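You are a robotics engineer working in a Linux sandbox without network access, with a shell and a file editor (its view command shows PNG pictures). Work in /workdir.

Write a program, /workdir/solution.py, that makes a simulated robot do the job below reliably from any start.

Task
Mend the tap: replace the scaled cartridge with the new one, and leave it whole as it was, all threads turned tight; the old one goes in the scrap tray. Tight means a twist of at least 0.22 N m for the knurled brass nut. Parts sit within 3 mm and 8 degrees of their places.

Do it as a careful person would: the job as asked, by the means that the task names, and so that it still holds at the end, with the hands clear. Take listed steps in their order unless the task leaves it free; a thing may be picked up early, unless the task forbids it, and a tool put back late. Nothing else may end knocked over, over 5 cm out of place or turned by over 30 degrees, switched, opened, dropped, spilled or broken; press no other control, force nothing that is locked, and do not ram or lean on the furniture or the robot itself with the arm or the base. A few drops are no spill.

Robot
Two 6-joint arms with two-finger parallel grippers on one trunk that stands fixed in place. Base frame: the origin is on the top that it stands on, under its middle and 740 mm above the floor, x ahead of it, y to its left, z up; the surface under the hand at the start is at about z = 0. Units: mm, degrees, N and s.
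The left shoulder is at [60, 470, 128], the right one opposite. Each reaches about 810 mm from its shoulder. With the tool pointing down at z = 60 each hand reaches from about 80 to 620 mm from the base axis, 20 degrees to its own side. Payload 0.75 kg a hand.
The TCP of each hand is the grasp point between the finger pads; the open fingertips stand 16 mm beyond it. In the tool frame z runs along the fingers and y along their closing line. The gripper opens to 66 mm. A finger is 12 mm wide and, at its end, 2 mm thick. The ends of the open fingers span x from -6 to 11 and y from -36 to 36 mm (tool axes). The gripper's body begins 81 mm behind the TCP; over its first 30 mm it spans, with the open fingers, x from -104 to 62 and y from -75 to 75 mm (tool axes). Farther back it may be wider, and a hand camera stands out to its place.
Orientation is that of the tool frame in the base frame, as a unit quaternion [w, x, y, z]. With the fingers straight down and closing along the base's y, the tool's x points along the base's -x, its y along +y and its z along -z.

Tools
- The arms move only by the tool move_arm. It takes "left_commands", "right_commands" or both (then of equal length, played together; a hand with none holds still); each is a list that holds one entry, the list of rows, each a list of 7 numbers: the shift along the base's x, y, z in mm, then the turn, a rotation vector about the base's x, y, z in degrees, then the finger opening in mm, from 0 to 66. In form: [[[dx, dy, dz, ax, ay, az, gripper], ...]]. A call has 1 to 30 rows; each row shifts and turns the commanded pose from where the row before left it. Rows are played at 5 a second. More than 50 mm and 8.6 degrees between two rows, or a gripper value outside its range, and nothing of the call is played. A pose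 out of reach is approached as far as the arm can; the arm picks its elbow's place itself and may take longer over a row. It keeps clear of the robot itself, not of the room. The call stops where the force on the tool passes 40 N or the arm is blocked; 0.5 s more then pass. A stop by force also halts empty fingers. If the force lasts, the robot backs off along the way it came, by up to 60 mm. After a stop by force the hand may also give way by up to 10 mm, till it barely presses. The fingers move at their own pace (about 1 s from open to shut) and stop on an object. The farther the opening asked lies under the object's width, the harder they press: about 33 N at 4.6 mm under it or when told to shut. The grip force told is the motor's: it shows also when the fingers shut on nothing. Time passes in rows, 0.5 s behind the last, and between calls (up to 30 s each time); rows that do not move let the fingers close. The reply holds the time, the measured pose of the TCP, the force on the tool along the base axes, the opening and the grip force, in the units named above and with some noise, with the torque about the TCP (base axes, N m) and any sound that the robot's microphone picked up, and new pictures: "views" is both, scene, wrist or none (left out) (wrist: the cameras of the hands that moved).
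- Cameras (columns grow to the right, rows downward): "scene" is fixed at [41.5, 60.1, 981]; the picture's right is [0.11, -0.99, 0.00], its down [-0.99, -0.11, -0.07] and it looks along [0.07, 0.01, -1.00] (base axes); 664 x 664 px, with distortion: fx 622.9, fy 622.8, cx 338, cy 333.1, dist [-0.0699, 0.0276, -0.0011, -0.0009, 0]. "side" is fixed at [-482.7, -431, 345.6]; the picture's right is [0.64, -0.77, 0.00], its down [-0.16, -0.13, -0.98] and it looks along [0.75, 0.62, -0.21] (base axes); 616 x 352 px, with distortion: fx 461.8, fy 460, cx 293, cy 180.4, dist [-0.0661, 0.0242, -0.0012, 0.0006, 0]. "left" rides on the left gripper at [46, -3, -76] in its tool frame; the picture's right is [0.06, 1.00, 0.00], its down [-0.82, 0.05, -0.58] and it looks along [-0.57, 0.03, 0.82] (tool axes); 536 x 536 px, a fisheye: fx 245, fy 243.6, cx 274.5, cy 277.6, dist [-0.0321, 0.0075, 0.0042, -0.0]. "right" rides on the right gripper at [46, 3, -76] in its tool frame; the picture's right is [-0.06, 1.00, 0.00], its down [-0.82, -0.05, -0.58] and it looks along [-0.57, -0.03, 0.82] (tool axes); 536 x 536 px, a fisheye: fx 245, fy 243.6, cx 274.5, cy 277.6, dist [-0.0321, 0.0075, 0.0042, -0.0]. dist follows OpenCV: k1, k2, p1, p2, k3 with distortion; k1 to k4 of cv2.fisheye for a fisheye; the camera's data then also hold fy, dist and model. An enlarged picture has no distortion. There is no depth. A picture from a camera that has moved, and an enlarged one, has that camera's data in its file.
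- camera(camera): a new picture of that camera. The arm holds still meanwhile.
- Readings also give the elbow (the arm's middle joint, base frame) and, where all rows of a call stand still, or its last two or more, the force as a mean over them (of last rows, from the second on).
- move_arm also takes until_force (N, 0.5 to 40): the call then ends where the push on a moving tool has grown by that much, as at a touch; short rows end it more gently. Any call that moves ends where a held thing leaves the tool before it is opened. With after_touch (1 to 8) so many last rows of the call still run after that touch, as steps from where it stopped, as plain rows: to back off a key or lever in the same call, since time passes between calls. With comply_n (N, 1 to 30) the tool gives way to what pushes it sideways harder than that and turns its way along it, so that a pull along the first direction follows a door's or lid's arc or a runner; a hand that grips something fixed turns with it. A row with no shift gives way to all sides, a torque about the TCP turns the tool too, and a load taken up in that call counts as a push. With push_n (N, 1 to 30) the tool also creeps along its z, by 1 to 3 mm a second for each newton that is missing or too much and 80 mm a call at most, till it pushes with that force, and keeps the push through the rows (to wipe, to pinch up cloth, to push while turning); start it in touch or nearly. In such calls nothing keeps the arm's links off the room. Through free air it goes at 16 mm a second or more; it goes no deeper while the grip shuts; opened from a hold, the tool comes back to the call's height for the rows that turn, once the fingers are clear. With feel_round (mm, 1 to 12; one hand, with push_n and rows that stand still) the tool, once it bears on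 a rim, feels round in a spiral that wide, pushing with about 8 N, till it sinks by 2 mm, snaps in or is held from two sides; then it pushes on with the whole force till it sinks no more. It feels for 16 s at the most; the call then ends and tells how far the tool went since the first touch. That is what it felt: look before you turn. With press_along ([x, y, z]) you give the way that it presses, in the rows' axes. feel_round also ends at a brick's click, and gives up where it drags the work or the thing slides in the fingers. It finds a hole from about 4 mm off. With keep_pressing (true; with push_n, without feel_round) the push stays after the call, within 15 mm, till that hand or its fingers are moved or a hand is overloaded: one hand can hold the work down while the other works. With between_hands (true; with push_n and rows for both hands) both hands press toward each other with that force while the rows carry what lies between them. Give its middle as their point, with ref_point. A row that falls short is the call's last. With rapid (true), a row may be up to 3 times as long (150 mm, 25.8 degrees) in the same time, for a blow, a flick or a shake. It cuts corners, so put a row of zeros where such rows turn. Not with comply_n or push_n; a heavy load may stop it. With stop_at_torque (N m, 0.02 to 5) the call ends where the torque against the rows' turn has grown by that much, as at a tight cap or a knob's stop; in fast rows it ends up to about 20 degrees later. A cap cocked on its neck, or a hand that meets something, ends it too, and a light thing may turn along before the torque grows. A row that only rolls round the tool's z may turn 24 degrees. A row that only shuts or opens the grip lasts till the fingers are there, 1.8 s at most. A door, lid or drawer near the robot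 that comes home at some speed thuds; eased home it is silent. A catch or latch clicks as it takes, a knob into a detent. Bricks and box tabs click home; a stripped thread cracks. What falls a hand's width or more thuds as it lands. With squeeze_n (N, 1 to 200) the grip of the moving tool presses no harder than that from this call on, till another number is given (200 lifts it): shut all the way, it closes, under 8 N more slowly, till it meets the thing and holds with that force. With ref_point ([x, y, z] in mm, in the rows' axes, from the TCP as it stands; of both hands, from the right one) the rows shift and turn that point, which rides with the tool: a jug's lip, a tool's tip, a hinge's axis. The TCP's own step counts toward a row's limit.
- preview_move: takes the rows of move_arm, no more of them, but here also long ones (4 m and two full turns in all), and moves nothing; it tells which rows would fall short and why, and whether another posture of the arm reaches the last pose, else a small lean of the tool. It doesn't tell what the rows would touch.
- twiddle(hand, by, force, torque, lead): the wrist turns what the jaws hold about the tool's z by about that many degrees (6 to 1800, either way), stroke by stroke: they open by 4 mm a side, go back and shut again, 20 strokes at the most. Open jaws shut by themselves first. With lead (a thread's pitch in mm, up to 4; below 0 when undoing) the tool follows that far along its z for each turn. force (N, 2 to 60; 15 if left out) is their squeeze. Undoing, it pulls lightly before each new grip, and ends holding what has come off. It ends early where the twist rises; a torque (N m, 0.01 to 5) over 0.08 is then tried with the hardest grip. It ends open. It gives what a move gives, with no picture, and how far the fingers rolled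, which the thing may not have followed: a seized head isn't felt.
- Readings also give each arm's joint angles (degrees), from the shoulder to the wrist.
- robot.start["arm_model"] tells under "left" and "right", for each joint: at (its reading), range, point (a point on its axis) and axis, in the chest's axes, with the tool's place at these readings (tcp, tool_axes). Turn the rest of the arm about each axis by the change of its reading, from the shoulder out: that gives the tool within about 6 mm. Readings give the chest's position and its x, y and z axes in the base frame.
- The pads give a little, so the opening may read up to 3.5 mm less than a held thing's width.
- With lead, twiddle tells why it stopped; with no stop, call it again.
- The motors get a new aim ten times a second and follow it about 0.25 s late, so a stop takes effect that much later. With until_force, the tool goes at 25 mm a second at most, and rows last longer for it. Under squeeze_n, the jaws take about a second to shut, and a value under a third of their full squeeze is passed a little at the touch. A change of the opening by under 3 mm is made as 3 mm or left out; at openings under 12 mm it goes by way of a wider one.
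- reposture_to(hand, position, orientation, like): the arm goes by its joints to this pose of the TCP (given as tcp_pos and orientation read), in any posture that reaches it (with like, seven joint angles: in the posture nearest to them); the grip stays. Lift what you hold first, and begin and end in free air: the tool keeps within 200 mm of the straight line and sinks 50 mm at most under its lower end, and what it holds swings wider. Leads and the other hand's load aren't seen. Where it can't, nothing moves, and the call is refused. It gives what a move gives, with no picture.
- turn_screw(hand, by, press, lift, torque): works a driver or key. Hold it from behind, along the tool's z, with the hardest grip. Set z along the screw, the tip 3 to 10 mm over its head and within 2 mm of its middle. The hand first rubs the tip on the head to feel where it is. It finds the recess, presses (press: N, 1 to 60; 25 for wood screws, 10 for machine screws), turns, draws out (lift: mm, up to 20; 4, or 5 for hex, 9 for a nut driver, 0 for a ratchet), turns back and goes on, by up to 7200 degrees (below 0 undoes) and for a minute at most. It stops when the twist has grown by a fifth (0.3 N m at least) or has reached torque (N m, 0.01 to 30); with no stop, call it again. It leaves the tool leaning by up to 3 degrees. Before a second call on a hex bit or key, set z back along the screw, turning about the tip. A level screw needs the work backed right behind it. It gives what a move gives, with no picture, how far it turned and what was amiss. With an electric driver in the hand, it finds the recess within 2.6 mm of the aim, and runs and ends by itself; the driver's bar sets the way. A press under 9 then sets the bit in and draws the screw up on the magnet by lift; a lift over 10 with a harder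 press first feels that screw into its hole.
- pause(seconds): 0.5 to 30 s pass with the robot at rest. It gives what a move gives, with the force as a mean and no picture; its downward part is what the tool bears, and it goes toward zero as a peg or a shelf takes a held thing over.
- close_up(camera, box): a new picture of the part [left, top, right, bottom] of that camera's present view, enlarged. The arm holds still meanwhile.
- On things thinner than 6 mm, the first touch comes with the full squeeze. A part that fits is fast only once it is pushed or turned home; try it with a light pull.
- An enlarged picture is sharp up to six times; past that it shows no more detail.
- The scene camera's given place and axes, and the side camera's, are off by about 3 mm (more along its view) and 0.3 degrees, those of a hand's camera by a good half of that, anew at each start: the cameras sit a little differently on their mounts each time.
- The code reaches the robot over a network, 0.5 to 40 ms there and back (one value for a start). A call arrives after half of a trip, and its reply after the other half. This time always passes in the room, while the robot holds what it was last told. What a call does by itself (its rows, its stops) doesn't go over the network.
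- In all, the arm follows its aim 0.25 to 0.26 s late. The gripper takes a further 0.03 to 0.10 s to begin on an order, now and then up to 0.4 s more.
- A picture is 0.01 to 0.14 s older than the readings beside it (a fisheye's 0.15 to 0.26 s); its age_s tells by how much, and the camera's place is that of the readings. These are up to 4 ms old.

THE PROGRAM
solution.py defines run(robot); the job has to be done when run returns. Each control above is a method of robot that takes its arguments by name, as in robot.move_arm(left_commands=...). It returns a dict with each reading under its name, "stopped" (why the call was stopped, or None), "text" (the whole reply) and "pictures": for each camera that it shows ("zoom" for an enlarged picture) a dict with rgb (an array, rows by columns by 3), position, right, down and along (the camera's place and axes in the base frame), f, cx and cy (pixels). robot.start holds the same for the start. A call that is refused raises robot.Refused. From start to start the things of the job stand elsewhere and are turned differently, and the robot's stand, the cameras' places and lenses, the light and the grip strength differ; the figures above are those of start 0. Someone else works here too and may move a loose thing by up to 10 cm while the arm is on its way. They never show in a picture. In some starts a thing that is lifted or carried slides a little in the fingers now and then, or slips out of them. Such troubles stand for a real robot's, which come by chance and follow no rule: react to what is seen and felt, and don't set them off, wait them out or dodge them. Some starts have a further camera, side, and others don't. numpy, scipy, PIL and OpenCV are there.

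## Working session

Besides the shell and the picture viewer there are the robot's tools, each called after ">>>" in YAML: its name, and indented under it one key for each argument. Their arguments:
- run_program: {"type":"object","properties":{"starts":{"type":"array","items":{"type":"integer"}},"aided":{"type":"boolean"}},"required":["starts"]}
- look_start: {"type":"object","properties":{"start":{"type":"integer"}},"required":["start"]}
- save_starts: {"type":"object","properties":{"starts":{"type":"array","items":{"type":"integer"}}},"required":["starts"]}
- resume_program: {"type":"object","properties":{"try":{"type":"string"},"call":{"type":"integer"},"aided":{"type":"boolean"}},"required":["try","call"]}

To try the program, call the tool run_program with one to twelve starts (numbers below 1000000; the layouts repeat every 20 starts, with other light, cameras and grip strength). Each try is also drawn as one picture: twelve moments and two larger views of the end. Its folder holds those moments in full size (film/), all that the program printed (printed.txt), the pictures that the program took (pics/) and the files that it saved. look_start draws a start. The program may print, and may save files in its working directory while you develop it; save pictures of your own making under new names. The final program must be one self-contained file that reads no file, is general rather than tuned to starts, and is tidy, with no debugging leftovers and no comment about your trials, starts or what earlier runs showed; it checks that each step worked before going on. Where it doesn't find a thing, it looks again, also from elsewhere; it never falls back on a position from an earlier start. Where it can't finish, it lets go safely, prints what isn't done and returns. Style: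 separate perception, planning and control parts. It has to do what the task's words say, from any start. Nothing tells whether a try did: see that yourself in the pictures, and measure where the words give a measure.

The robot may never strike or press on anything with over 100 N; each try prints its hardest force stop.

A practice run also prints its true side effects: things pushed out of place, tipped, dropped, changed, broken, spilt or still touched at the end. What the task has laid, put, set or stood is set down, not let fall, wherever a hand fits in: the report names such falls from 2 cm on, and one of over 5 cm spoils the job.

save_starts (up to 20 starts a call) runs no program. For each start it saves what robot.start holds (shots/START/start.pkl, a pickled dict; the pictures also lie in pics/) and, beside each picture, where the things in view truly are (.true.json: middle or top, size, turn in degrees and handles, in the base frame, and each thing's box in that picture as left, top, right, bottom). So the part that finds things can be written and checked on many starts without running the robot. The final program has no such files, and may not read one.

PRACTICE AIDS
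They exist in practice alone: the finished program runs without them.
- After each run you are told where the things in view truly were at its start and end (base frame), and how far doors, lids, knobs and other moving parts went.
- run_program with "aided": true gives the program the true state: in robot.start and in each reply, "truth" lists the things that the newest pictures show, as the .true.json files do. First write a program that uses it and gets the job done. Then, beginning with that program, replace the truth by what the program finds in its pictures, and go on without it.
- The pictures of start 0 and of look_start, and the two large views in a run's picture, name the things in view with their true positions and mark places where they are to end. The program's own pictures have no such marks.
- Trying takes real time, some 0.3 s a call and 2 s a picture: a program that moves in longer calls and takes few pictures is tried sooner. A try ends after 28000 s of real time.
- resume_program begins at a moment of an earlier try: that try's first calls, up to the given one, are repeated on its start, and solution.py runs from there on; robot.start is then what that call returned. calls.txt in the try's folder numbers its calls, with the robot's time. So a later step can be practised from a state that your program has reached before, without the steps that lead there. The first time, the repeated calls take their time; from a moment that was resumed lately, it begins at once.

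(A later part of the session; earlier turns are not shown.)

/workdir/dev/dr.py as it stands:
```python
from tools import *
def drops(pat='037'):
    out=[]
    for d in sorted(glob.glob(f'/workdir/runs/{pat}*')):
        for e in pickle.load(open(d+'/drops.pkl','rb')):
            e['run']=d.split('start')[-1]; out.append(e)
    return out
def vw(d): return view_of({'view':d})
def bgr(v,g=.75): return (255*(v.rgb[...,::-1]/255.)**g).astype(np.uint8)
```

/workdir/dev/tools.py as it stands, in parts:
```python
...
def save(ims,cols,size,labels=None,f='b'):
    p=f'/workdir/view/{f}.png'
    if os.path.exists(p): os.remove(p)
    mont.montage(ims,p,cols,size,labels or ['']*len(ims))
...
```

```bash
cd /workdir; cat src/e2_bench.py; cat src/c2_things.py; ls dev | head -80; cat dev/ed.py; cat build.py
```

```text
# ======================================================================================
# Planning: the bench
# ======================================================================================

MARGINS = (22, 14, 8, 3)  # room to keep at the sides: the first of these that can be had
HEADROOM = 16
UNFIT = -1000  # the merit of a pose that has no room
NECK_TOP, STEM_TOP, TRAY_FLOOR = 80, 134, 4
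TAP_CEILING, TABLE_CEILING = 190, 150  # a hand works at a place if it can rise so high there


def hull(part, held):
    """Points round a part, in the frame of the tool that holds it at the pose `held`."""
    points = [circle(8) * block.radius + [0, y, z] for block in part.blocks
              for y in np.arange(block.near, block.far + 1, 18) for z in (0, block.top)]
    return carry(held, np.vstack([*points, np.zeros(3)]))


def righted(held, points):
    """Where these points of a downward tool come to when it leans to stand its load upright."""
    return carry(DOWN @ levelled(DOWN @ held) @ inverse(held), points)


def firmly_held(part, held):
    """Whether a part lies near enough to the middle of the fingers, and in line with them."""
    x, _, z = carry(held, [0, 0, part.grip])
    return abs(x) < 7 and abs(z) < 8 and tilt_of(DOWN @ held) < 10


class Bench:
    """Where the things are, and where there is room between them."""

    def __init__(self):
        self.places = {TRUNK: TRUNK_PLACE}
        self.fitted = set()  # the parts that are on the tap
        self.lost = {}  # parts that are not known to stand ready, and where they were last
        self.shunned = []  # places where the handling of a part has gone wrong
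        self.scene = self.last_scene = None  # the first and the latest free view from above

    def seat(self, part, rise=0.0):
        return self.places[TAP] @ upright(z=part.seat + rise)

    def fit(self, part):
        self.fitted.add(part)
        self.places[part] = self.seat(part)

    def take(self, part):
        self.fitted.discard(part)
        self.places.pop(part, None)

    def lose(self, part, last):
        self.take(part)
        self.lost[part] = last.copy()

    def move_tap(self, place):
        change = place @ inverse(self.places[TAP])
        for thing in self.fitted | {TAP}:
            self.places[thing] = change @ self.places[thing]

    def on_tap(self, but=None):
        """The shapes of the parts on the tap, with their poses."""
        return [(part.shape, self.places[part]) for part in self.fitted - {but}]

    def hiders(self, part):
        """What may hide a part that is on the tap or over it."""
        return [(BOARD, self.places[TAP]), *self.on_tap(but=part)]

    def at_tap(self, place, within=25):
        return distance(place, self.places[TAP]) < within

    def in_tray(self, place):
        x, y, _ = carry(inverse(self.places[TRAY]), place[:3, 3])
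        return abs(x) < 68 and abs(y) < 48

    def hover(self, part, yaw):
        """The pose from which a hand looks down on a part."""
        place = self.places[part]
        top = max(place[2, 3] + part.height, STEM_TOP if part in self.fitted else 0)
        return upright(*place[:2, 3], top + 34, yaw) @ DOWN

    def heights(self, xy, margin, ignore=()):
        """How high things stand within `margin` of these points."""
        heights = np.zeros(xy.shape[:-1])
        for thing, place in self.places.items():
            if thing not in ignore:
                x, y = np.moveaxis((xy - place[:2, 3]) @ levelled(place)[:2, :2], -1, 0)
                for block in thing.blocks:
                    heights = np.maximum(heights, block.heights(x, y, margin, place[2, 3]))
        return heights

    def floor(self, xy, yaw, points, margin, ignore=()):
        """The lowest height of the TCP at which these points of the tool are over everything."""
        heading = np.exp(1j * np.radians(yaw))[..., None] * (-points[:, 0] + 1j * points[:, 1])
        plan = np.asarray(xy)[..., None, :2] + np.stack([heading.real, heading.imag], axis=-1)
        return (self.heights(plan, margin, ignore) + points[:, 2]).max(axis=-1)

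    def room(self, xy, z, yaws, ignore, points=gripper_underside(OPEN)):
        """For each yaw, the widest of the margins that these points of a tool have here."""
        yaws = np.asarray(yaws, float)
        return np.max([margin * (self.floor(xy, yaws, points, margin, ignore) <= z)
                       for margin in MARGINS], axis=0)

    def clearance(self, tool, points):
        """The widest of the margins that these points of a tool have in any pose of it."""
        points = carry(tool, points)
        return next((margin for margin in MARGINS
                     if np.all(points[:, 2] > self.heights(points[:, :2], margin) + 3)), 0)

    def on_leaflet(self, points):
        """How much the leaflet, whose drawings may pass for parts, shows at these points."""
        near = self.heights(points[..., :2], 60, ignore=set(self.places) - {LEAFLET}) > 0
        return near * np.minimum(*(view.sample(view.share("white"), points)
                                   for view in (self.scene, self.last_scene)))

    def admits(self, part, placed):
        """Whether a part can lie so: on the tap over its seat, or else clear of other things."""
        middle, body = carry(placed, part.middle), carry(placed, part.body)
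        if self.at_tap(placed, within=45) and middle[2] > 60:
            return middle[2] > part.seat + part.middle[2] - 3
        buried = np.mean(self.heights(body[:, :2], -8) > body[:, 2] + 4)
        return buried < 0.2 and self.on_leaflet(body[None]).mean() < 0.2

    def merit(self, arm, xy, z, yaws, ignore, twist=0.0):
        """How good each yaw is for work at this place: room first, then a wrist near `twist`."""
        twists, room = arm.twist(xy, np.asarray(yaws, float)), self.room(xy, z, yaws, ignore)
        merit = np.where(room, 10 * room, UNFIT) - 0.3 * np.abs(twists - twist)
        return np.where(np.abs(twists) < 155, merit, -np.inf)

    def best_yaw(self, arm, xy, z, ignore=(), twist=0.0, load=None):
        """The best yaw for work at this place; `load` are points of a hand with a part in it."""
        yaws = np.arange(-180, 180, 10.0)
        merit = self.merit(arm, xy, z, yaws, ignore, twist)
        if load is not None:
            merit += 10 * self.room(xy, load[:, 2].max(), yaws, ignore, load)
        return yaws[merit.argmax()]

    def merit_at_tap(self, arm, part, yaws, twist=0.0):
        return self.merit(arm, self.places[TAP][:2, 3], part.seat + part.grip, yaws,
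                          {TAP, part} | self.fitted, twist)

    def grip_yaw(self, arm, part, for_tap):
        """The best yaw for taking a part, and for bringing it to the tap if that is to follow.

        None means that the part has to be moved first.
        """
        place = self.places[part]
        turns = np.array(part.grip_yaws or range(-180, 180, 10), float)
        yaws = yaw_of(place) + turns
        if part in self.fitted:
            return yaws[self.merit_at_tap(arm, part, yaws).argmax()]
        merit = self.merit(arm, place[:2, 3], part.grip, yaws, {part})
        if for_tap and part.grip_yaws:
            merit += self.merit_at_tap(arm, part, yaw_of(self.places[TAP]) + turns)
        return yaws[merit.argmax()] if merit.max() > UNFIT / 2 else None

    def lookouts(self, arm):
        """Poses from which a hand's camera surveys its side of the bench."""
        side = np.sign(arm.shoulder[1])
        for x, y, yaw in ((170, 170, -60), (270, 90, -90), (110, 130, -120), (230, 260, 20)):
            xy = (x, side * y)
            yield upright(*xy, min(arm.ceiling(xy), 270), side * yaw) @ DOWN

    def tap_lookouts(self, arm):
        """Poses from which a hand's camera sees the tap: from before it, then from over it."""
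        tap = self.places[TAP][:2, 3]
        toward = unit(arm.shoulder[:2] - tap)
        views = [(130, 250, 0), (190, 190, 0)]
        if arm.ceiling(tap) >= TAP_CEILING:
            views += [(10, 196, 70), (10, 196, -70)]
        for away, z, twist in views:
            xy = tap + min(away, np.linalg.norm(arm.shoulder[:2] - tap) - 230) * toward
            z = min(z, arm.ceiling(xy))
            yield upright(*xy, z, self.best_yaw(arm, xy, z, self.fitted, twist=twist)) @ DOWN

    def peepholes(self, arm, point):
        """Two poses, well apart, from which a hand's camera sees what lies at this point."""
        options, yaws = [], np.arange(-180, 180, 30.0)
        for xy in level_grid(point, 120, 40, 0).reshape(-1, 3)[:, :2]:
            z = min(arm.ceiling(xy), max(point[2] + 110, 160))
            if z > point[2] + 80:
                for yaw, merit in zip(yaws, self.merit(arm, xy, z - HEADROOM, yaws, ())):
                    tool = upright(*xy, z, yaw) @ DOWN
                    x, y, _ = carry(inverse(tool), point)
                    if -45 < x < 110 and abs(y) < 130 and merit > 0:
                        options.append((merit - np.hypot(x, y), tool))
        tools = [tool for _, tool in sorted(options, key=SCORE, reverse=True)]
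        return tools[:1] + [tool for tool in tools
                            if distance(tool @ arm.mount, tools[0] @ arm.mount) > 70][:1]

    def stroke(self, arm):
        """The yaws, in rising order, between which the wrist is to turn the nut."""
        middle = arm.bearing(self.places[TAP][:2, 3])
        options = [(middle + shift - half, middle + shift + half)
                   for half in (90, 60, 40) for shift in range(-60, 61, 15)]
        return max(options, key=lambda ends: 0.6 * (ends[1] - ends[0])
                   + self.merit_at_tap(arm, NUT, np.linspace(*ends, 13)).min())

    def free_spots(self, arms, part, near):
        """Places near `near`, the best first, where the part can stand and these arms take it.

        The middle of the bench, which both arms reach, is kept for handing things over.
        """
        spots = level_grid((200, 0), 420, 20, 0).reshape(-1, 3)[:, :2]
        for arm in arms:
            spots = spots[(spots[:, 0] > 30) & (arm.ceiling(spots) > TABLE_CEILING + 5)
                          & (np.linalg.norm(spots - arm.shoulder[:2], axis=1) > 250)]
        gap = np.max([gap * (self.heights(spots, gap + part.radius, {part}) == 0)
                      for gap in range(0, 65, 5)], axis=0)
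        spots, gap = spots[gap >= 15], gap[gap >= 15]
        if not len(spots):
            raise GiveUp(f"there is no free place for the {part.name}")
        around = spots[:, None] + np.vstack([circle(12) * 20, circle(12) * 45])[:, :2]
        bare = self.scene.sample(self.scene.share("table"), np.insert(around, 2, 0, axis=-1))
        cost = np.linalg.norm(spots - near[:2], axis=1) - 4 * gap - 150 * bare.mean(axis=1)
        cost += 300 * sum(np.linalg.norm(spots - xy, axis=1) < 70 for xy in self.shunned)
        if len(arms) == 1:
            cost += 400 * (spots[:, 1] * np.sign(arms[0].shoulder[1]) < 90)
        best = np.argsort(cost)[:120]
        room = self.room(spots[best, None], part.grip, range(0, 360, 45), {part})
        return spots[best[np.argsort(cost[best] - 6 * room.mean(axis=1) - 20 * room.max(axis=1))]]

    def swing(self, arm, tool, points):
        """The way into a leaning pose: from a downward one round to over it, then straight down."""
        z = max(tool[2, 3], 196 if self.at_tap(tool, within=60) else 125)
        xy, yaw = tool[:2, 3] - 120 * tool[:2, 2], yaw_of(tool)
        clear = self.floor(xy, np.array(yaw), points, MARGINS[1]) + HEADROOM
        start = upright(*xy, max(np.clip(arm.ceiling(xy), 110, z), clear), yaw) @ DOWN
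        step = step_between(start, upright(z=z - tool[2, 3]) @ tool)
        return [stepped(start, share * step) for share in np.linspace(0, 1, 4)] + [tool]

    def route(self, arm, start, goal, points, least=0.0):
        """Poses, a row apart, that take the downward tool from start to goal over everything.

        `points` are those of the tool and its load; the way across is at least `least` high.
        """
        ends = np.array([start[:2, 3], goal[:2, 3]])
        first, last = (arm.bearing(end[:2, 3]) + arm.twist(end[:2, 3], yaw_of(end))
                       for end in (start, goal))
        vias = level_grid(ends.mean(axis=0), 240, 40, 0).reshape(-1, 3)[:, :2]
        vias = vias[np.isfinite(arm.ceiling(vias))]
        vias = vias[np.argsort(np.linalg.norm(vias[:, None] - ends, axis=2).sum(axis=1))][:70]
        corners, lower = [(*ends.mean(axis=0), (first + last) / 2)], min(start[2, 3], goal[2, 3])
        corners += [(*via, yaw) for via in vias for yaw in (first, last)]
        # As a last resort the trunk is left to the robot, which keeps clear of it by itself.
        for margin, ignore in [*product(MARGINS, [()]), (MARGINS[-1], [TRUNK])]:
            for corner in corners:
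                plan = in_rows([(*ends[0], first), corner, (*ends[1], last)], (12, 12, 6))
                floor = self.floor(plan[:, :2], plan[:, 2], points, margin, ignore) + HEADROOM
                ceiling = arm.ceiling(plan[:, :2]) + 12
                ceiling[:4] = np.maximum(ceiling[:4], start[2, 3])
                if ceiling.min() > 0 and np.all(floor <= np.maximum(ceiling, lower)):
                    z = arch(np.maximum(floor, least), start[2, 3], goal[2, 3])
                    z = np.minimum(z, np.maximum(ceiling, floor))
                    way = np.vstack([(*ends[0], first, start[2, 3]), np.c_[plan, z],
                                     (*ends[1], last, goal[2, 3])])
                    return [upright(x, y, z, yaw) @ DOWN
                            for x, y, yaw, z in in_rows(way, (26, 26, 7.5, 22))[1:]]
        raise NoWay("there is no way to that place")


def in_rows(corners, limits):
    """Evenly spaced points along a line with corners, no step longer than the limits."""
    corners = np.array(corners, float)
    rows = np.r_[0, np.cumsum(np.linalg.norm(np.diff(corners, axis=0) / limits, axis=1) + 1e-9)]
    marks = np.linspace(0, rows[-1], int(rows[-1]) + 2)
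    return np.stack([np.interp(marks, rows, column) for column in corners.T], axis=1)


def arch(floor, first, last):
    """The lowest heights over `floor`, from `first` to `last`, that rise once and sink once."""
    padded = np.r_[floor[0], floor, floor[-1]]
    floor = np.max([padded[:-2], floor, padded[2:], np.full_like(floor, min(first, last))], axis=0)
    return np.minimum(np.maximum.accumulate(floor), np.maximum.accumulate(floor[::-1])[::-1])


TRUNK = Thing("trunk", [Block(60, radius=50), Block(105, radius=35)] + [
    Block(high, radius=17, near=0.38 * (low - 95), far=170)
    for low, high in ((105, 140), (140, 180), (180, 230), (230, 800))])
TRUNK_PLACE = upright(yaw=90)
WALL = Thing("wall", [Block(800, half_width=2000, far=2000)])
ARM_FOOT = [Block(175, radius=76)]

LEAFLET = Thing(
    "leaflet", [Block(270, half_width=210, far=400, slope=1.5),
                Block(270, half_width=240, near=60, far=400, slope=3)],
    extent=260, yaws=range(-150, -29, 3),
    patches=[Patch(15, "white", 0.5, box(205, 0, 20)), Patch(70, "white", 0.5, box(205, 25, 45)),
             Patch(0, "white", -0.6, box(205, -30, -5)),
             Patch(40, "white", -0.4, without(box(245, 5, 35), box(215, 0, 40)))])

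TRAY = Thing(
    "scrap tray", [Block(4, half_width=75, near=-55, far=55),
                   Block(30, radius=4, half_width=71, near=-51, far=51, hollow=True)],
    extent=110, yaws=range(0, 180, 4),
    patches=[Patch(28, "red", 1, box(74, -54, 54)),
             Patch(25, "red", -1, without(box(88, -68, 68), box(77, -57, 57)))])

TAP = Thing(
    "tap", [Block(12, half_width=45, near=-60, far=60), Block(80, radius=29),
            Block(80, radius=17, far=110)],
    extent=120, yaws=range(-180, 180, 6),
    patches=[Patch(8, "wood beige", 0.75,
                   without(box(44, -59, 59), annulus(0, 30), box(17, 0, 60))),
             Patch(8, "wood beige", -0.6, without(box(58, -73, 73), box(47, -62, 62))),
             Patch(68, "grey", 0.3, box(9, 65, 115)),
             Patch(68, "grey", -0.25, without(box(50, 75, 115), box(16, 75, 115)))])

BOARD = Shape(rectangle(45, 60, 7.6, WARM, count=30, drop=7.2),
              [lathe([8, 58, 58.1, 80], [27, 27, 21, 21]), bar(17, 0, 125, 38, 0.2, 16)])

HUB = turned([0, 26.8], [19.7, 15.9])
LEVER = Part(
    "lever", [Block(28, radius=20), Block(37, radius=11, far=74)], extent=86,
    yaws=range(-180, 180, 8),
    patches=[Patch(28, "grey", 0.6, annulus(0, 15)), Patch(32, "grey", 0.4, box(7, 20, 78)),
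             Patch(28, "grey", -1, without(box(30, -30, 75), annulus(0, 21), box(15, 0, 80)))],
    shape=Shape([Rim(16, 27.7), Rim(20, 1, count=30)] + [line for s in (-1, 1) for line in (
                    Line((s * 9.95, 22, 26.2), (s * 8.65, 45, 27.5), (s, 0, 0)),
                    Line((s * 8.65, 47, 27.5), (s * 9.25, 78, 31.2), (s, 0, 0)))],
                [lathe([0, 22, 27.7], [19.5, 18, 16]), bar(8, 12, 84, 21, 0.12, 2)]),
    contour=Shape([*HUB.edges, *rectangle(8.5, 8.5, 0, ANY, count=4, share=0.7),
                   Rod((0, 21, 23.1), (0, 50, 28.6), (9.9, 3.5), (8.3, 3.4)),
                   Rod((0, 52, 29), (0, 82, 35.4), (8.3, 3.4), (9.3, 2.5)),
                   Line((-7, 85, 35.4), (7, 85, 35.4), (0, 1, 0), count=4)],
                  [*HUB.solids, bar(8, 12, 84, 19, 0.19, 2.5)]),
    colours="grey", seat=117, proud=2, entry=17, grip=18, width=36.6, grip_yaws=(90, -90),
    holds={6: 38, 12: 37})

DOME = Part(
    "dome cover", [Block(58, radius=27)], extent=42,
    patches=[Patch(53, "grey", 1, annulus(15, 25)), Patch(48, "grey", -1, annulus(31, 41))],
    shape=Shape([Rim(27.2, 47.9), Rim(17.6, 58), Rim(13.5, 58, hole=True),
                 Rim(27.1, 0.3, count=40), wall(27.1, 5, 45)],
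                [lathe([0, 47.9, 58], [27, 27, 17.6], [24, 24, 13.5])]),
    contour=turned([0, 48, 58], [27, 27, 17.6], [25, 25, 13.5]),
    colours="grey", seat=58, proud=3, entry=46, grip=42, width=51.8, holds={22: 53, 38: 53})

NUT = Part(
    "nut", [Block(32, radius=24)], extent=42,
    patches=[Patch(32, "brass wood beige", 1, annulus(14, 22)),
             Patch(32, "brass wood beige", -0.3, annulus(0, 10)),
             Patch(30, "brass wood beige", -0.8, annulus(27, 37))],
    shape=Shape([Rim(22.1, 32), Rim(23.9, 29.8), Rim(13, 32, hole=True), Rim(23.8, 1.5, count=40),
                 wall(23.8, 4, 27, count=6)],
                [lathe([0, 29.8, 32], [23.8, 23.8, 22], [19, 19, 13])]),
    contour=turned([0, 29.8, 32], [23.8, 23.8, 22], [21, 21, 13]),
    colours="brass", seat=72, proud=4, entry=26, grip=27, width=45.4, holds={15: 46})

RING = Part(
    "ring", [Block(8, radius=17.5)], extent=36,
    patches=[Patch(7, "red", 1, annulus(13, 17)), Patch(7, "red", -0.5, annulus(0, 10)),
             Patch(7, "red", -0.5, annulus(21, 28))],
    shape=Shape([Rim(17.6, 8, RED, drop=8), Rim(12.8, 8, RED, drop=8, hole=True)],
                [lathe([0, 8], [17.6, 17.6], [12.8, 12.8])]),
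    contour=turned([0, 8], [17.6, 17.6], [12.8, 12.8]),
    colours="red", seat=90, entry=18, grip=20, width=33.7, holds={5: 34})

CARTRIDGE_SOLIDS = [lathe([0, 42, 42.1, 60], [17.5, 17.5, 12, 10.6]),
                    bar(4.2, -4.2, 4.2, 70, 0, 14.5)]
LUG = Shape([Line((-2.8, y, 40), (2.8, y, 40), (0, -1, 0), count=5) for y in (-18.7, -19.6)],
            CARTRIDGE_SOLIDS)


def cartridge(name, colours, own_colours, cue):
    flats = (-4.57, 4.57)
    stem = [Line((x, y, 62), (x, y, 82), (x, y, 0), count=8) for x in flats for y in flats]
    for half, z in ((4.57, 60), (4.57, 84.3), (3.4, 86)):
        stem += rectangle(half, half, z, ANY, count=5, share=0.7)
    return Part(
        name, [Block(60, radius=18), Block(86, radius=7)], extent=42,
        patches=[Patch(42, colours, 0.4, annulus(9, 17)), Patch(14, colours, 0.4, annulus(9, 17)),
                 Patch(60, colours, 0.2, annulus(7, 12)),
                 Patch(30, colours, -0.7, annulus(24, 36))],
        shape=Shape([Rim(17.65, 42), Rim(17.65, 0.3, count=40), wall(17.65, 8, 38, cue),
                     Rim(12.1, 42, count=30), Rim(10.7, 60, count=30), *stem], CARTRIDGE_SOLIDS),
        contour=turned([0, 42, 42.1, 60, 60.1, 86], [17.6, 17.6, 12, 11.2, 5.3, 5.3]),
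        colours=own_colours, seat=48, entry=32, grip=81, width=8, grip_yaws=(0, 90, 180, -90),
        holds={18: 35, 32: 35, 53: 23})


OLD_CARTRIDGE = cartridge("scaled cartridge", "beige wood grey", "beige brass", ANY)
NEW_CARTRIDGE = cartridge("new cartridge", "blue", "blue", BLUE)
CARTRIDGES = (OLD_CARTRIDGE, NEW_CARTRIDGE)
COVERS = (LEVER, DOME, NUT, RING)  # what lies over the cartridge, from the outside in


def tap_shape(fitted):
    """The edges of the tap and its board while these parts are on it."""
    screws = [Rim(3.5, 11.2, centre=(x, y), count=10) for x in (-33, 33) for y in (-48, 48)]
    crown = [Rim(27.2, 105.9) if DOME in fitted else Rim(27, 58)]
    if LEVER in fitted:
        crown.append(Rim(16, 144.8))
    return Shape([*BOARD.edges, *screws, Rim(29, 11.7), *crown], BOARD.solids)


OPEN, SHUT = 66.0, 0.0

# The outline of the open fingers as a hand's camera sees it, in the tool frame.
FINGERS = Shape([line for s in (-1, 1) for line in (
    Line((9.1, s * 35.46, 14), (11.94, s * 41.47, 0), (1, 0, 1), DARK, count=16),
    Line((-2.5, s * 33, 15.4), (5, s * 33, 16.2), (0, -s, 0), DARK),
    Line((-1.7, s * 33, 13), (-6.1, s * 33, -12), (0, -s, 0), DARK, count=16))])


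def finger_wedges(opening):
    """For each finger: three edges that enclose it in the picture, and a point between them."""
    edges = np.array([[(13.5, 8, 0), (10, 0, 16)], [(9, -0.7, 17), (-4, -0.7, 17)],
                      [(-4, -0.7, 13), (-7, -0.7, -12)]])
    return [((edges + [0, opening / 2, 0]) * [1, s, 1], np.array([3, s * (opening / 2 + 4), 5]))
            for s in (-1, 1)]


def gripper_underside(opening):
    """Points of the gripper, in the tool frame, that have to stay over whatever is below."""
    fingers = [(x, s * (opening / 2 + y), 16 - rise) for rise in (0, 25, 50) for s in (-1, 1)
               for x in (-5 - 0.25 * rise, 9 + 0.2 * rise) for y in (0, 3 + 0.45 * rise)]
    body = [(x, y, -74) for x in np.linspace(-104, 64, 10) for y in np.linspace(-75, 75, 9)
            if abs(x) < 50 or abs(y) < 40]
    return np.vstack([fingers, body, *(circle(8) * 40 - [0, 0, back] for back in (130, 180))])


__pycache__
a.py
base.py
bfit.py
c1.py
c10.py
c2.pkl
c2.py
c3.py
c4.py
c5.py
c6.py
c7.py
c8.py
c9.py
cal4.pkl
dbg.py
dr.py
drop.py
drop2.py
e.py
ed.py
efit.py
ex.py
ex20.py
ex21.py
ex22.py
ex23.py
ex24.py
ex25.py
ex26.py
ex27.py
ex28.py
ex29.py
ex5.py
ex6.py
f1.py
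f2.py
f3.py
f4.py
fall.py
fall2.py
fall3.py
k1.py
k2.py
k3.py
k4.pkl
k4.py
like1.py
like2.py
like3.py
like4.py
like5.py
models.py
moved.py
peek.py
plan1.py
plan2.py
plan3.py
plan4.py
plan5.py
plan6.py
plan7.py
pv.py
rec.py
rec0.py
resc.sh
sh.py
sheet.py
sol.py
sum.py
sup.py
t1.py
t10.py
t11.py
t12.py
t13.pkl
t13.py
t2.py
t3.py
import glob
def sub(a,b,n=1):
    hits=[f for f in sorted(glob.glob('/workdir/src/*.py')) if a in open(f).read()]
    assert len(hits)==1,(hits,a); s=open(hits[0]).read(); assert n==0 or s.count(a)==n,(s.count(a),a); open(hits[0],'w').write(s.replace(a,b))
def redo(start,end,new):
    """replace from `start` up to (not including) the next `end`"""
    hits=[f for f in sorted(glob.glob('/workdir/src/*.py')) if start in open(f).read()]
    assert len(hits)==1,(hits,start); s=open(hits[0]).read(); assert s.count(start)==1,start; i=s.index(start); j=s.index(end,i+len(start)) if end else len(s); open(hits[0],'w').write(s[:i]+new+s[j:])
import sys,glob
s=''.join(open(f).read() for f in sorted(glob.glob('/workdir/src/*.py'))).rstrip('\n')+'\n'
open('/workdir/dev/sol.py','w').write(s)
a=sys.argv[1:]
if a:
    res=(glob.glob(f'/workdir/runs/{a[1]}*')[0]+'/replies.pkl',int(a[2])) if len(a)>2 else None
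    s+=f'\n\n_RESUME={res!r}\n'+''.join(open(f'/workdir/dev/{t}.py').read() for t in a[0].split('+'))
open('/workdir/solution.py','w').write(s)
```

```bash
cd /workdir; python - <<'E'
from PIL import Image, ImageDraw
import glob,os
fs=sorted(glob.glob('runs/076_start268/pics/*.png'))
fs=[f for f in fs if int(os.path.basename(f)[:3])>=168][:20]
W=320
im=Image.new('RGB',(W*5,W*4))
for i,f in enumerate(fs):
    t=Image.open(f).convert('RGB').resize((W,W)); ImageDraw.Draw(t).text((3,3),os.path.basename(f),fill='yellow'); im.paste(t,(W*(i%5),W*(i//5)))
im.save('dev/m268.png')
E
```

```text
(no output)
```

View /workdir/dev/m268.png

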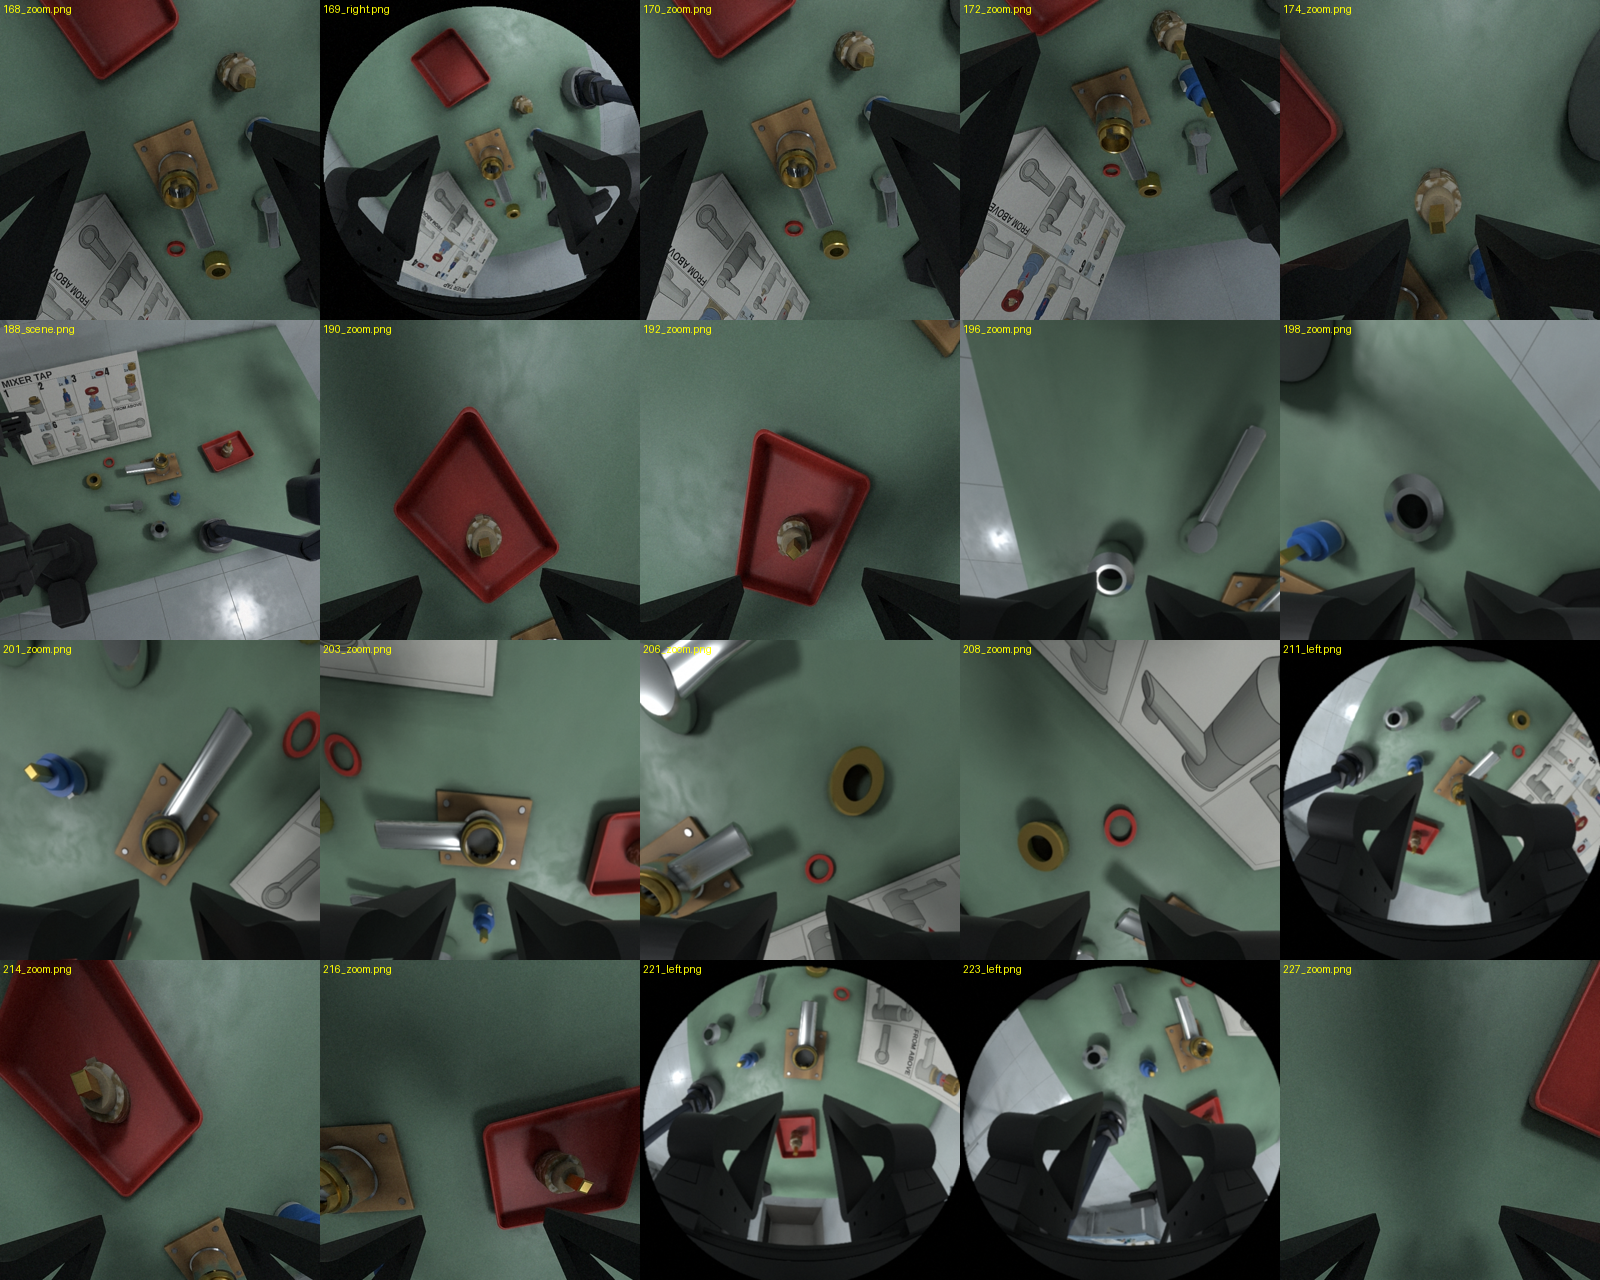

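```bash
cd /workdir; cat dev/dbg.py; cat dev/drop2.py | head -60; cat dev/resc.sh; cat dev/like5.py | head -60
```

```text
import pickle as _pk, os as _os, time as _time, sys as _sys
np.set_printoptions(precision=1,suppress=True,linewidth=170)
_N={}; _LOG=[]; _ST={'robot':None,'truth':None,'t':0,'calls':0,'n':0}
for _k,_v in list(globals().items()):
    if isinstance(_v,Part): _N[id(_v.shape)]=_N[id(_v.contour)]=_v.name
    elif isinstance(_v,Shape): _N[id(_v)]=_k
def _overlay(view,shape,placed,hid,txt):
    im=(255*(view.rgb[...,::-1]/255.)**.8).astype(np.uint8).copy()
    if shape is not None and placed is not None:
        tc=inverse(view.pose)@placed; P=shape.outline(inverse(tc)[:3,3],[(o,inverse(w)@placed) for o,w in hid])[0]; L=carry(tc,P); L=L[view.shows(L)]
        for u in view.pixels(L): cv2.circle(im,tuple(np.round(u*8).astype(int).tolist()),9,(255,0,255),-1,cv2.LINE_AA,3)
    elif placed is not None:
        u=view.pixels(carry(inverse(view.pose),placed[:3,3])); cv2.circle(im,tuple(np.clip(u,-999,999).astype(int).tolist()),8,(255,0,255),1)
    cv2.putText(im,txt,(4,40),0,.7,(0,255,255),2); _os.makedirs('dbg',exist_ok=True); cv2.imwrite(f"dbg/{_ST['n']:03d}.jpg",im); _ST['n']+=1
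def _vd(view): return dict(rgb=cv2.imencode('.png',view.rgb)[1],**{k:v for k,v in view.__dict__.items() if k not in('rgb','smooth','chroma','shares')})
def _tr(name):
    key={'new cartridge':'cartridge','scaled cartridge':'scaled','dome cover':'dome'}.get(name,name)
    for t in _ST['truth'] or []:
        if 'centre' in t and (t['name']==key if key=='cartridge' else key in t['name'] and key!='tap'): return f" true {t['centre'][:2]} z{t['foot_top_z'][0]} y{t['yaw']} t{t['tilt']}"
    return ''
def _p(M): return f"{M[:3,3]} y{yaw_of(M):.1f} t{tilt_of(M):.1f}"
_match=match
def match(view,shape,guess,cov,hiders=()):
    m=_match(view,shape,guess,cov,hiders); name=_N.get(id(shape),'tap')
    print(f"   #{_ST['n']} t{_ST['t']:.0f} match {name} s{m.support:.2f} {_p(m.pose)} d{six(inverse(guess)@m.pose)}{_tr(name)}")
    _LOG.append(dict(n=_ST['n'],kind='match',name=name,view=_vd(view),guess=guess,cov=cov,pose=m.pose,support=m.support,hiders=[(_N.get(id(s)),p) for s,p in hiders],truth=_ST['truth'],by=_sys._getframe(1).f_code.co_name))
    _overlay(view,shape,m.pose,hiders,f"{name} {m.support:.2f}"); return m
_search=search
def search(view,thing,centre,reach,*a,**k):
    s,p=_search(view,thing,centre,reach,*a,**k)
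    print(f"   #{_ST['n']} t{_ST['t']:.0f} search {thing.name} ({view.lens},{reach}) s{s:.2f} {p is not None and _p(p)}{_tr(thing.name)}")
    _LOG.append(dict(n=_ST['n'],kind='search',name=thing.name,view=_vd(view),centre=centre,reach=reach,pose=p,score=s,truth=_ST['truth']))
    _overlay(view,None,p,(),f"{thing.name} {s:.2f}"); return s,p
_find=Likeness.find
def _dfind(self,on_tap):
    s,p=_find(self,on_tap)
    print(f"   #{_ST['n']} t{_ST['t']:.0f} !! likeness {self.part.name} at {self.point} s{s:.2f} mid{carry(p,self.part.middle)} t{tilt_of(p):.0f}{_tr(self.part.name)}")
    _LOG.append(dict(n=_ST['n'],kind='likeness',name=self.part.name,views=[_vd(v) for v in self.views],point=self.point,pose=p,score=s,hiders=[(_N.get(id(a)),b) for a,b in self.hiders],truth=_ST['truth']))
    _overlay(self.views[0],self.part.contour,p,self.hiders,f"like {self.part.name} {s:.2f}"); return s,p
Likeness.find=_dfind
_swing=Crew.swing_in
def _dswing(self,hand,ways):
    t=_swing(self,hand,ways); print(f"    c{_ST['calls']} t{_ST['t']:.0f} !! swing_in {hand.side} "+('NONE' if t is None else f"{t[:3,3]} y{yaw_of(t):.0f} lean{lean_of(t):.0f}"+(f" left{tilt_of(t@hand.held):.0f}" if hand.load else ''))); return t
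Crew.swing_in=_dswing
_can=Hand.can_follow
def _dcan(self,poses):
    r=_can(self,poses)
    if not r: print('    !! preview:',_REC[-1][1]['text'][:200])
    return r
Hand.can_follow=_dcan
_lug=find_lug
def find_lug(view,placed):
    r=_lug(view,placed); print(f"   lug {r is not None and yaw_of(r):.0f}{_tr('new cartridge')}"); return r
_cal=Arm.calibrate
def _calibrate(self,view,seen,tap,dev):
    _cal(self,view,seen,tap,dev); p=self.tap; r,into,w=self.sightings[-1]
    res=[carry(into@inverse(self.forward(r+self.offsets)@self.mount)@p,[0,0,110])-[0,0,110] for r,into,w in self.sightings]
    print('   cal',self.offsets,six(inverse(self.given_mount)@self.finger_mount)[:3],six(inverse(self.finger_mount)@self.mount)[:3],_p(p),'res',res[-1],f'{np.abs(res).max():.1f}'); return p
Arm.calibrate=_calibrate
def _wrap(cls,name):
    f=getattr(cls,name)
    def g(self,*a,**k):
        c=_ST['calls']
        try: return f(self,*a,**k)
        finally:
            ex=f" under {(self.pose@self.held)[:3,3]}" if self.load else ''
            if name=='settle': ex=f" miss {step_between(self.pose,a[0])}"
            print(f"    c{_ST['calls']} {name}{[round(float(x),1) for x in a if np.isscalar(x)] or ''} x{_ST['calls']-c} {self.pose[:3,3]} y{yaw_of(self.pose):.0f} o{self.opening} M{-self.torque:.2f}{ex}")
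    setattr(cls,name,g)
for _n in('settle','touch_down','stir','roll','set_fingers'): _wrap(Hand,_n)
def _pack(rep):
    rep=dict(rep); rep['pictures']={k:{**p,'rgb':cv2.imencode('.png',p['rgb'])[1]} for k,p in (rep.get('pictures') or {}).items()}; return rep
def _unpack(rep):
    rep=dict(rep); rep['pictures']={k:{**p,'rgb':cv2.imdecode(p['rgb'],1)} for k,p in rep['pictures'].items()}; return rep
_REC=[]
class _Robot:
    def __init__(s,r):
        s.r=r; s.start=r.start; s.Refused=r.Refused; s.old=[]; s.f=open('trace.txt','w',buffering=1)
        if _RESUME:
            s.old=_pk.load(open(_RESUME[0],'rb'))[:_RESUME[1]+1]; s.start=_unpack(s.old[0][1])
            if s.old[-1][0]=='move_arm': s.old[-1]=('move_arm',_pack({**s.old[-1][1],**r.start,'pictures':{}}))
        _REC.append(('start',_pack(s.start)))
    def __getattr__(s,n):
        def f(**k):
            _ST['calls']+=1; c=_ST['calls']
            if c<len(s.old):
                assert s.old[c][0]==n,(c,n,s.old[c][0]); rep=_unpack(s.old[c][1])
            else: rep=getattr(s.r,n)(**k)
            _REC.append((n,_pack(rep))); _ST['t']=rep.get('time',_ST['t'])
            if rep.get('pictures'): _ST['truth']=rep.get('truth')
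            o={a:b for a,b in k.items() if 'commands' not in a}
            for h in('left','right'):
                if h+'_commands' in k and n=='move_arm':
                    R=np.array(k[h+'_commands'][0]); print(f"c{c} t{_ST['t']} {h[0]} n{len(R)} {R.sum(0)[:6]} w{R[-1,6]:.0f} {o or ''} -> {np.array(rep[h+'_tcp_pos'])} F{np.array(rep[h+'_wrist_force'])} Mz{rep[h+'_wrist_torque'][2]} o{rep[h+'_opening']} {rep.get('stopped') or ''} {rep.get('heard') or ''}",file=s.f)
            if rep.get('stopped') or rep.get('heard'): print(f"    c{c} t{_ST['t']} !! {rep.get('stopped')} / {rep.get('heard')}",o)
            return rep
        return f
_run=run
def run(robot):
    out=_sys.stdout; _sys.stdout=open('log.txt','w',buffering=1)
    try: _run(_Robot(robot))
    except Exception:
        import traceback; traceback.print_exc(file=_sys.stdout)
    finally:
        _sys.stdout=out; _pk.dump(_LOG,open('log.pkl','wb')); _pk.dump(_REC,open('replies.pkl','wb'))
        L=open('log.txt').read().splitlines(); S=[l for l in L if not l.startswith('   ') and (l.startswith(' ') or not l.startswith(('take','fit','put','find','move')))]
        print('\n'.join(S[-12:]))
_attempt0=Mender.attempt
def _dattempt(self,step):
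    try: return _attempt0(self,step)
    except GiveUp: raise
    except Exception:
        import traceback; traceback.print_exc(file=_sys.stdout); raise
Mender.attempt=_dattempt

# forced drops while a part is lowered onto the tap (practice only)
_DROP={}; _M={}
_send=Hand.send
def _dropping_send(self,steps,**options):
    part=self.load
    if not part or self.width>0 or options or part not in _DROP: return _send(self,steps,**options)
    tap=_M['m'].bench.places[TAP]
    path=self.pose[:3,3]+np.cumsum(np.array(steps)[:,:3],axis=0)
    under=path[:,2]-self.held[2,3]; r=np.linalg.norm(path[:,:2]-tap[:2,3],axis=1)
    low=part.seat+part.entry+4; high=(NECK_TOP if part in CARTRIDGES else STEM_TOP)+20
    u=_DROP[part]
    far=np.flatnonzero((r<12)&(under<low+u*(high-low))) if u<1 else np.flatnonzero(r<(u-1)*120+10)
    if not len(far): return _send(self,steps,**options)
    k=int(far[0]); del _DROP[part]
    rows=[[*map(float,s),0.0 if i<k else min(part.width+14,66.)] for i,s in enumerate([*steps[:k+1],STILL,STILL])]
    self.robot.move_arm(**{f"{self.side}_commands":[rows]})
    _send(self,[STILL]*3); print(f"    c{_ST['calls']} !! forced drop of {part.name} u{u:.2f}: the held thing left the tool")
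    return f'forced {part.name} {u:.2f}'
Hand.send=_dropping_send
_attempt=Mender.attempt; _PLAN={}
def _att(self,step):
    if not _PLAN:
        rng=np.random.default_rng(int(self.scout.robot.start['pictures']['scene']['rgb'].astype(int).sum())); _PLAN['i']=-1; _M['m']=self
        _PLAN['d']={int(i):rng.uniform(0,1.3) for i in rng.choice(np.arange(6,11),3,replace=False)}
    _PLAN['i']+=1; i=_PLAN['i']; _DROP.clear()
    if i in _PLAN['d']: _DROP[[0,*COVERS,OLD_CARTRIDGE,NEW_CARTRIDGE,*COVERS[::-1]][i]]=_PLAN['d'][i]
    return _attempt(self,step)
Mender.attempt=_att
ATTEMPTS=5
#!/bin/bash
for d in /workdir/runs/$1*; do echo "== $(basename $d)"; grep -E "!! (like|swing|prev|forced|stopped)|^  [a-z]|^[ST]|thud" $d/log.txt | grep -v "torque grew" | sed -E 's/^ +//; s/!! //; s/likeness //; s/ +/ /g; s/\. /  /g' | cut -c1-150; done
from dr import *
import time
from multiprocessing import Pool
cv2.setNumThreads(1)
E=pickle.load(open('/tmp/lever.pkl','rb'))
side=[70,72,74,77,80,83,120,121,136,137,140,147,151]; up=[109,111,66,82,68,118,135,67,76]; false=[86,88,89,90,98,103,106,107,113,115,141]
mode=sys.argv[1]
if mode!='old':
    H=turned([0,26.8],[19.7,15.9])
    LEVER.contour=Shape([*H.edges,*rectangle(8.5,8.5,0,ANY,count=4,share=.7),
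        Rod((0,21,23.1),(0,50,28.6),(9.9,3.5),(8.3,3.4),count=10),Rod((0,52,29),(0,82,35.4),(8.3,3.4),(9.3,2.5),count=10),
        Line((-7,85,35.4),(7,85,35.4),(0,1,0),count=4)],[*H.solids,bar(8,12,84,19,.19,2.5)])
def one(i):
    e=E[i]; V=[vw(v) for v in e['views']]
    t=time.time(); s,p=Likeness(V,LEVER,e['point'],hiders_of(e)).find(False)
    im=[crop(overlay(v,[(LEVER.contour,p)],1),v,carry(p,[0,28,15]),150,1) for v in V]
    return i,s,p,time.time()-t,im
if __name__=='__main__':
    R=Pool(2).map(one,side+up+false)
    for i,s,p,t,_ in R: print(i,'side' if i in side else 'up' if i in up else 'false',round(E[i]['score'],2),'->',round(s,2),np.round(p[:3,3]),round(tilt_of(p)),round(yaw_of(p)),round(t,1))
    save([im for r in R[:12] for im in r[4]],6,250,[f'{r[0]} {r[1]:.2f}' for r in R[:12] for im in r[4]])
```

```bash
cd /workdir; python build.py dbg; cat dev/dr.py; cat src/a_head.py | sed -n 1,60p; nproc
```

```text
from tools import *
def drops(pat='037'):
    out=[]
    for d in sorted(glob.glob(f'/workdir/runs/{pat}*')):
        for e in pickle.load(open(d+'/drops.pkl','rb')):
            e['run']=d.split('start')[-1]; out.append(e)
    return out
def vw(d): return view_of({'view':d})
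def bgr(v,g=.75): return (255*(v.rgb[...,::-1]/255.)**g).astype(np.uint8)
"""Mend the tap.

The lever, the dome cover, the nut and the ring are taken off and stood on the table, the scaled
cartridge is set into the scrap tray, the new one is put in with its lug in the slot, and the
other parts go back in reverse order.

Lengths are in mm and angles in degrees. A pose is a 4 x 4 matrix.
"""
from contextlib import suppress
from dataclasses import dataclass, field
from functools import cached_property, partial
from itertools import chain, islice, product
from operator import itemgetter

import cv2
import numpy as np
from scipy.optimize import least_squares
from scipy.spatial.transform import Rotation


class Mishap(Exception):
    """A step did not work out; it may be tried again."""


class NoWay(Mishap):
    """A hand cannot be brought to a place."""


class GiveUp(Exception):
    """The job cannot be finished."""


# ======================================================================================
# Geometry
# ======================================================================================

DOWN = np.diag([-1.0, 1.0, -1.0, 1.0])  # the tool with its fingers straight down, at yaw 0
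STILL = np.zeros(6)  # neither a shift nor a turn
SCORE = itemgetter(0)  # by which options, each a tuple that begins with its score, are ranked


def pose(position=(0, 0, 0), turn=(0, 0, 0)):
    """The pose with this position and this rotation vector."""
    matrix = np.eye(4)
    matrix[:3, :3] = cv2.Rodrigues(np.radians(np.asarray(turn, float)))[0]
    matrix[:3, 3] = position
    return matrix


def upright(x=0.0, y=0.0, z=0.0, yaw=0.0):
    return pose((x, y, z), (0, 0, yaw))


def unit(vectors):
    return vectors / (np.linalg.norm(vectors, axis=-1, keepdims=True) + 1e-12)


def inverse(matrix):
    return np.linalg.inv(matrix)

2
```

>>> run_program:
  starts: [268,273]

```text
start 268: the program ran to its end; ended at 579 s after 345 calls; force stops 0; side effects: none; picture: runs/077_start268/film.png
truly, at the start (base frame, mm): cartridge middle [149.0, 88.0, 43.0], turned -117.0 degrees; chrome dome cover middle [271.0, 100.0, 87.0], turned -180.0 degrees; chrome tap lever middle [271.0, 132.0, 135.0], turned 180.0 degrees; scrap tray top [267.0, -133.0, 4.0], turned -81.0 degrees; scrap tray middle [267.0, -133.0, 15.0], turned -81.0 degrees; tap leaflet middle [495.0, 309.0, 133.0], turned -90.0 degrees
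truly, at the end (base frame, mm): cartridge middle [271.0, 99.0, 91.0], turned -179.0 degrees; chrome dome cover middle [271.0, 100.0, 87.0], turned 179.0 degrees; chrome tap lever middle [271.0, 132.0, 135.0], turned 179.0 degrees; scaled cartridge middle [264.0, -134.0, 47.0], turned 151.0 degrees; scrap tray top [267.0, -133.0, 4.0], turned -81.0 degrees; tap leaflet middle [495.0, 309.0, 133.0], turned -90.0 degrees
The tap is mended.

start 273: the program ran to its end; ended at 594 s after 367 calls; force stops 0; side effects: none; picture: runs/077_start273/film.png
truly, at the start (base frame, mm): cartridge middle [174.0, 118.0, 43.0], turned 171.0 degrees; chrome dome cover middle [271.0, 100.0, 87.0], turned -180.0 degrees; chrome tap lever middle [271.0, 132.0, 135.0], turned -180.0 degrees; scrap tray top [288.0, -104.0, 4.0], turned 24.0 degrees; scrap tray middle [288.0, -104.0, 15.0], turned 24.0 degrees; tap leaflet middle [507.0, 155.0, 133.0], turned -90.0 degrees
truly, at the end (base frame, mm): cartridge middle [271.0, 99.0, 91.0], turned -180.0 degrees; chrome dome cover middle [271.0, 100.0, 87.0], turned -180.0 degrees; chrome tap lever middle [271.0, 132.0, 135.0], turned 180.0 degrees; scaled cartridge middle [289.0, -106.0, 47.0], turned 151.0 degrees; scrap tray top [288.0, -104.0, 4.0], turned 24.0 degrees
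The tap is mended.
```

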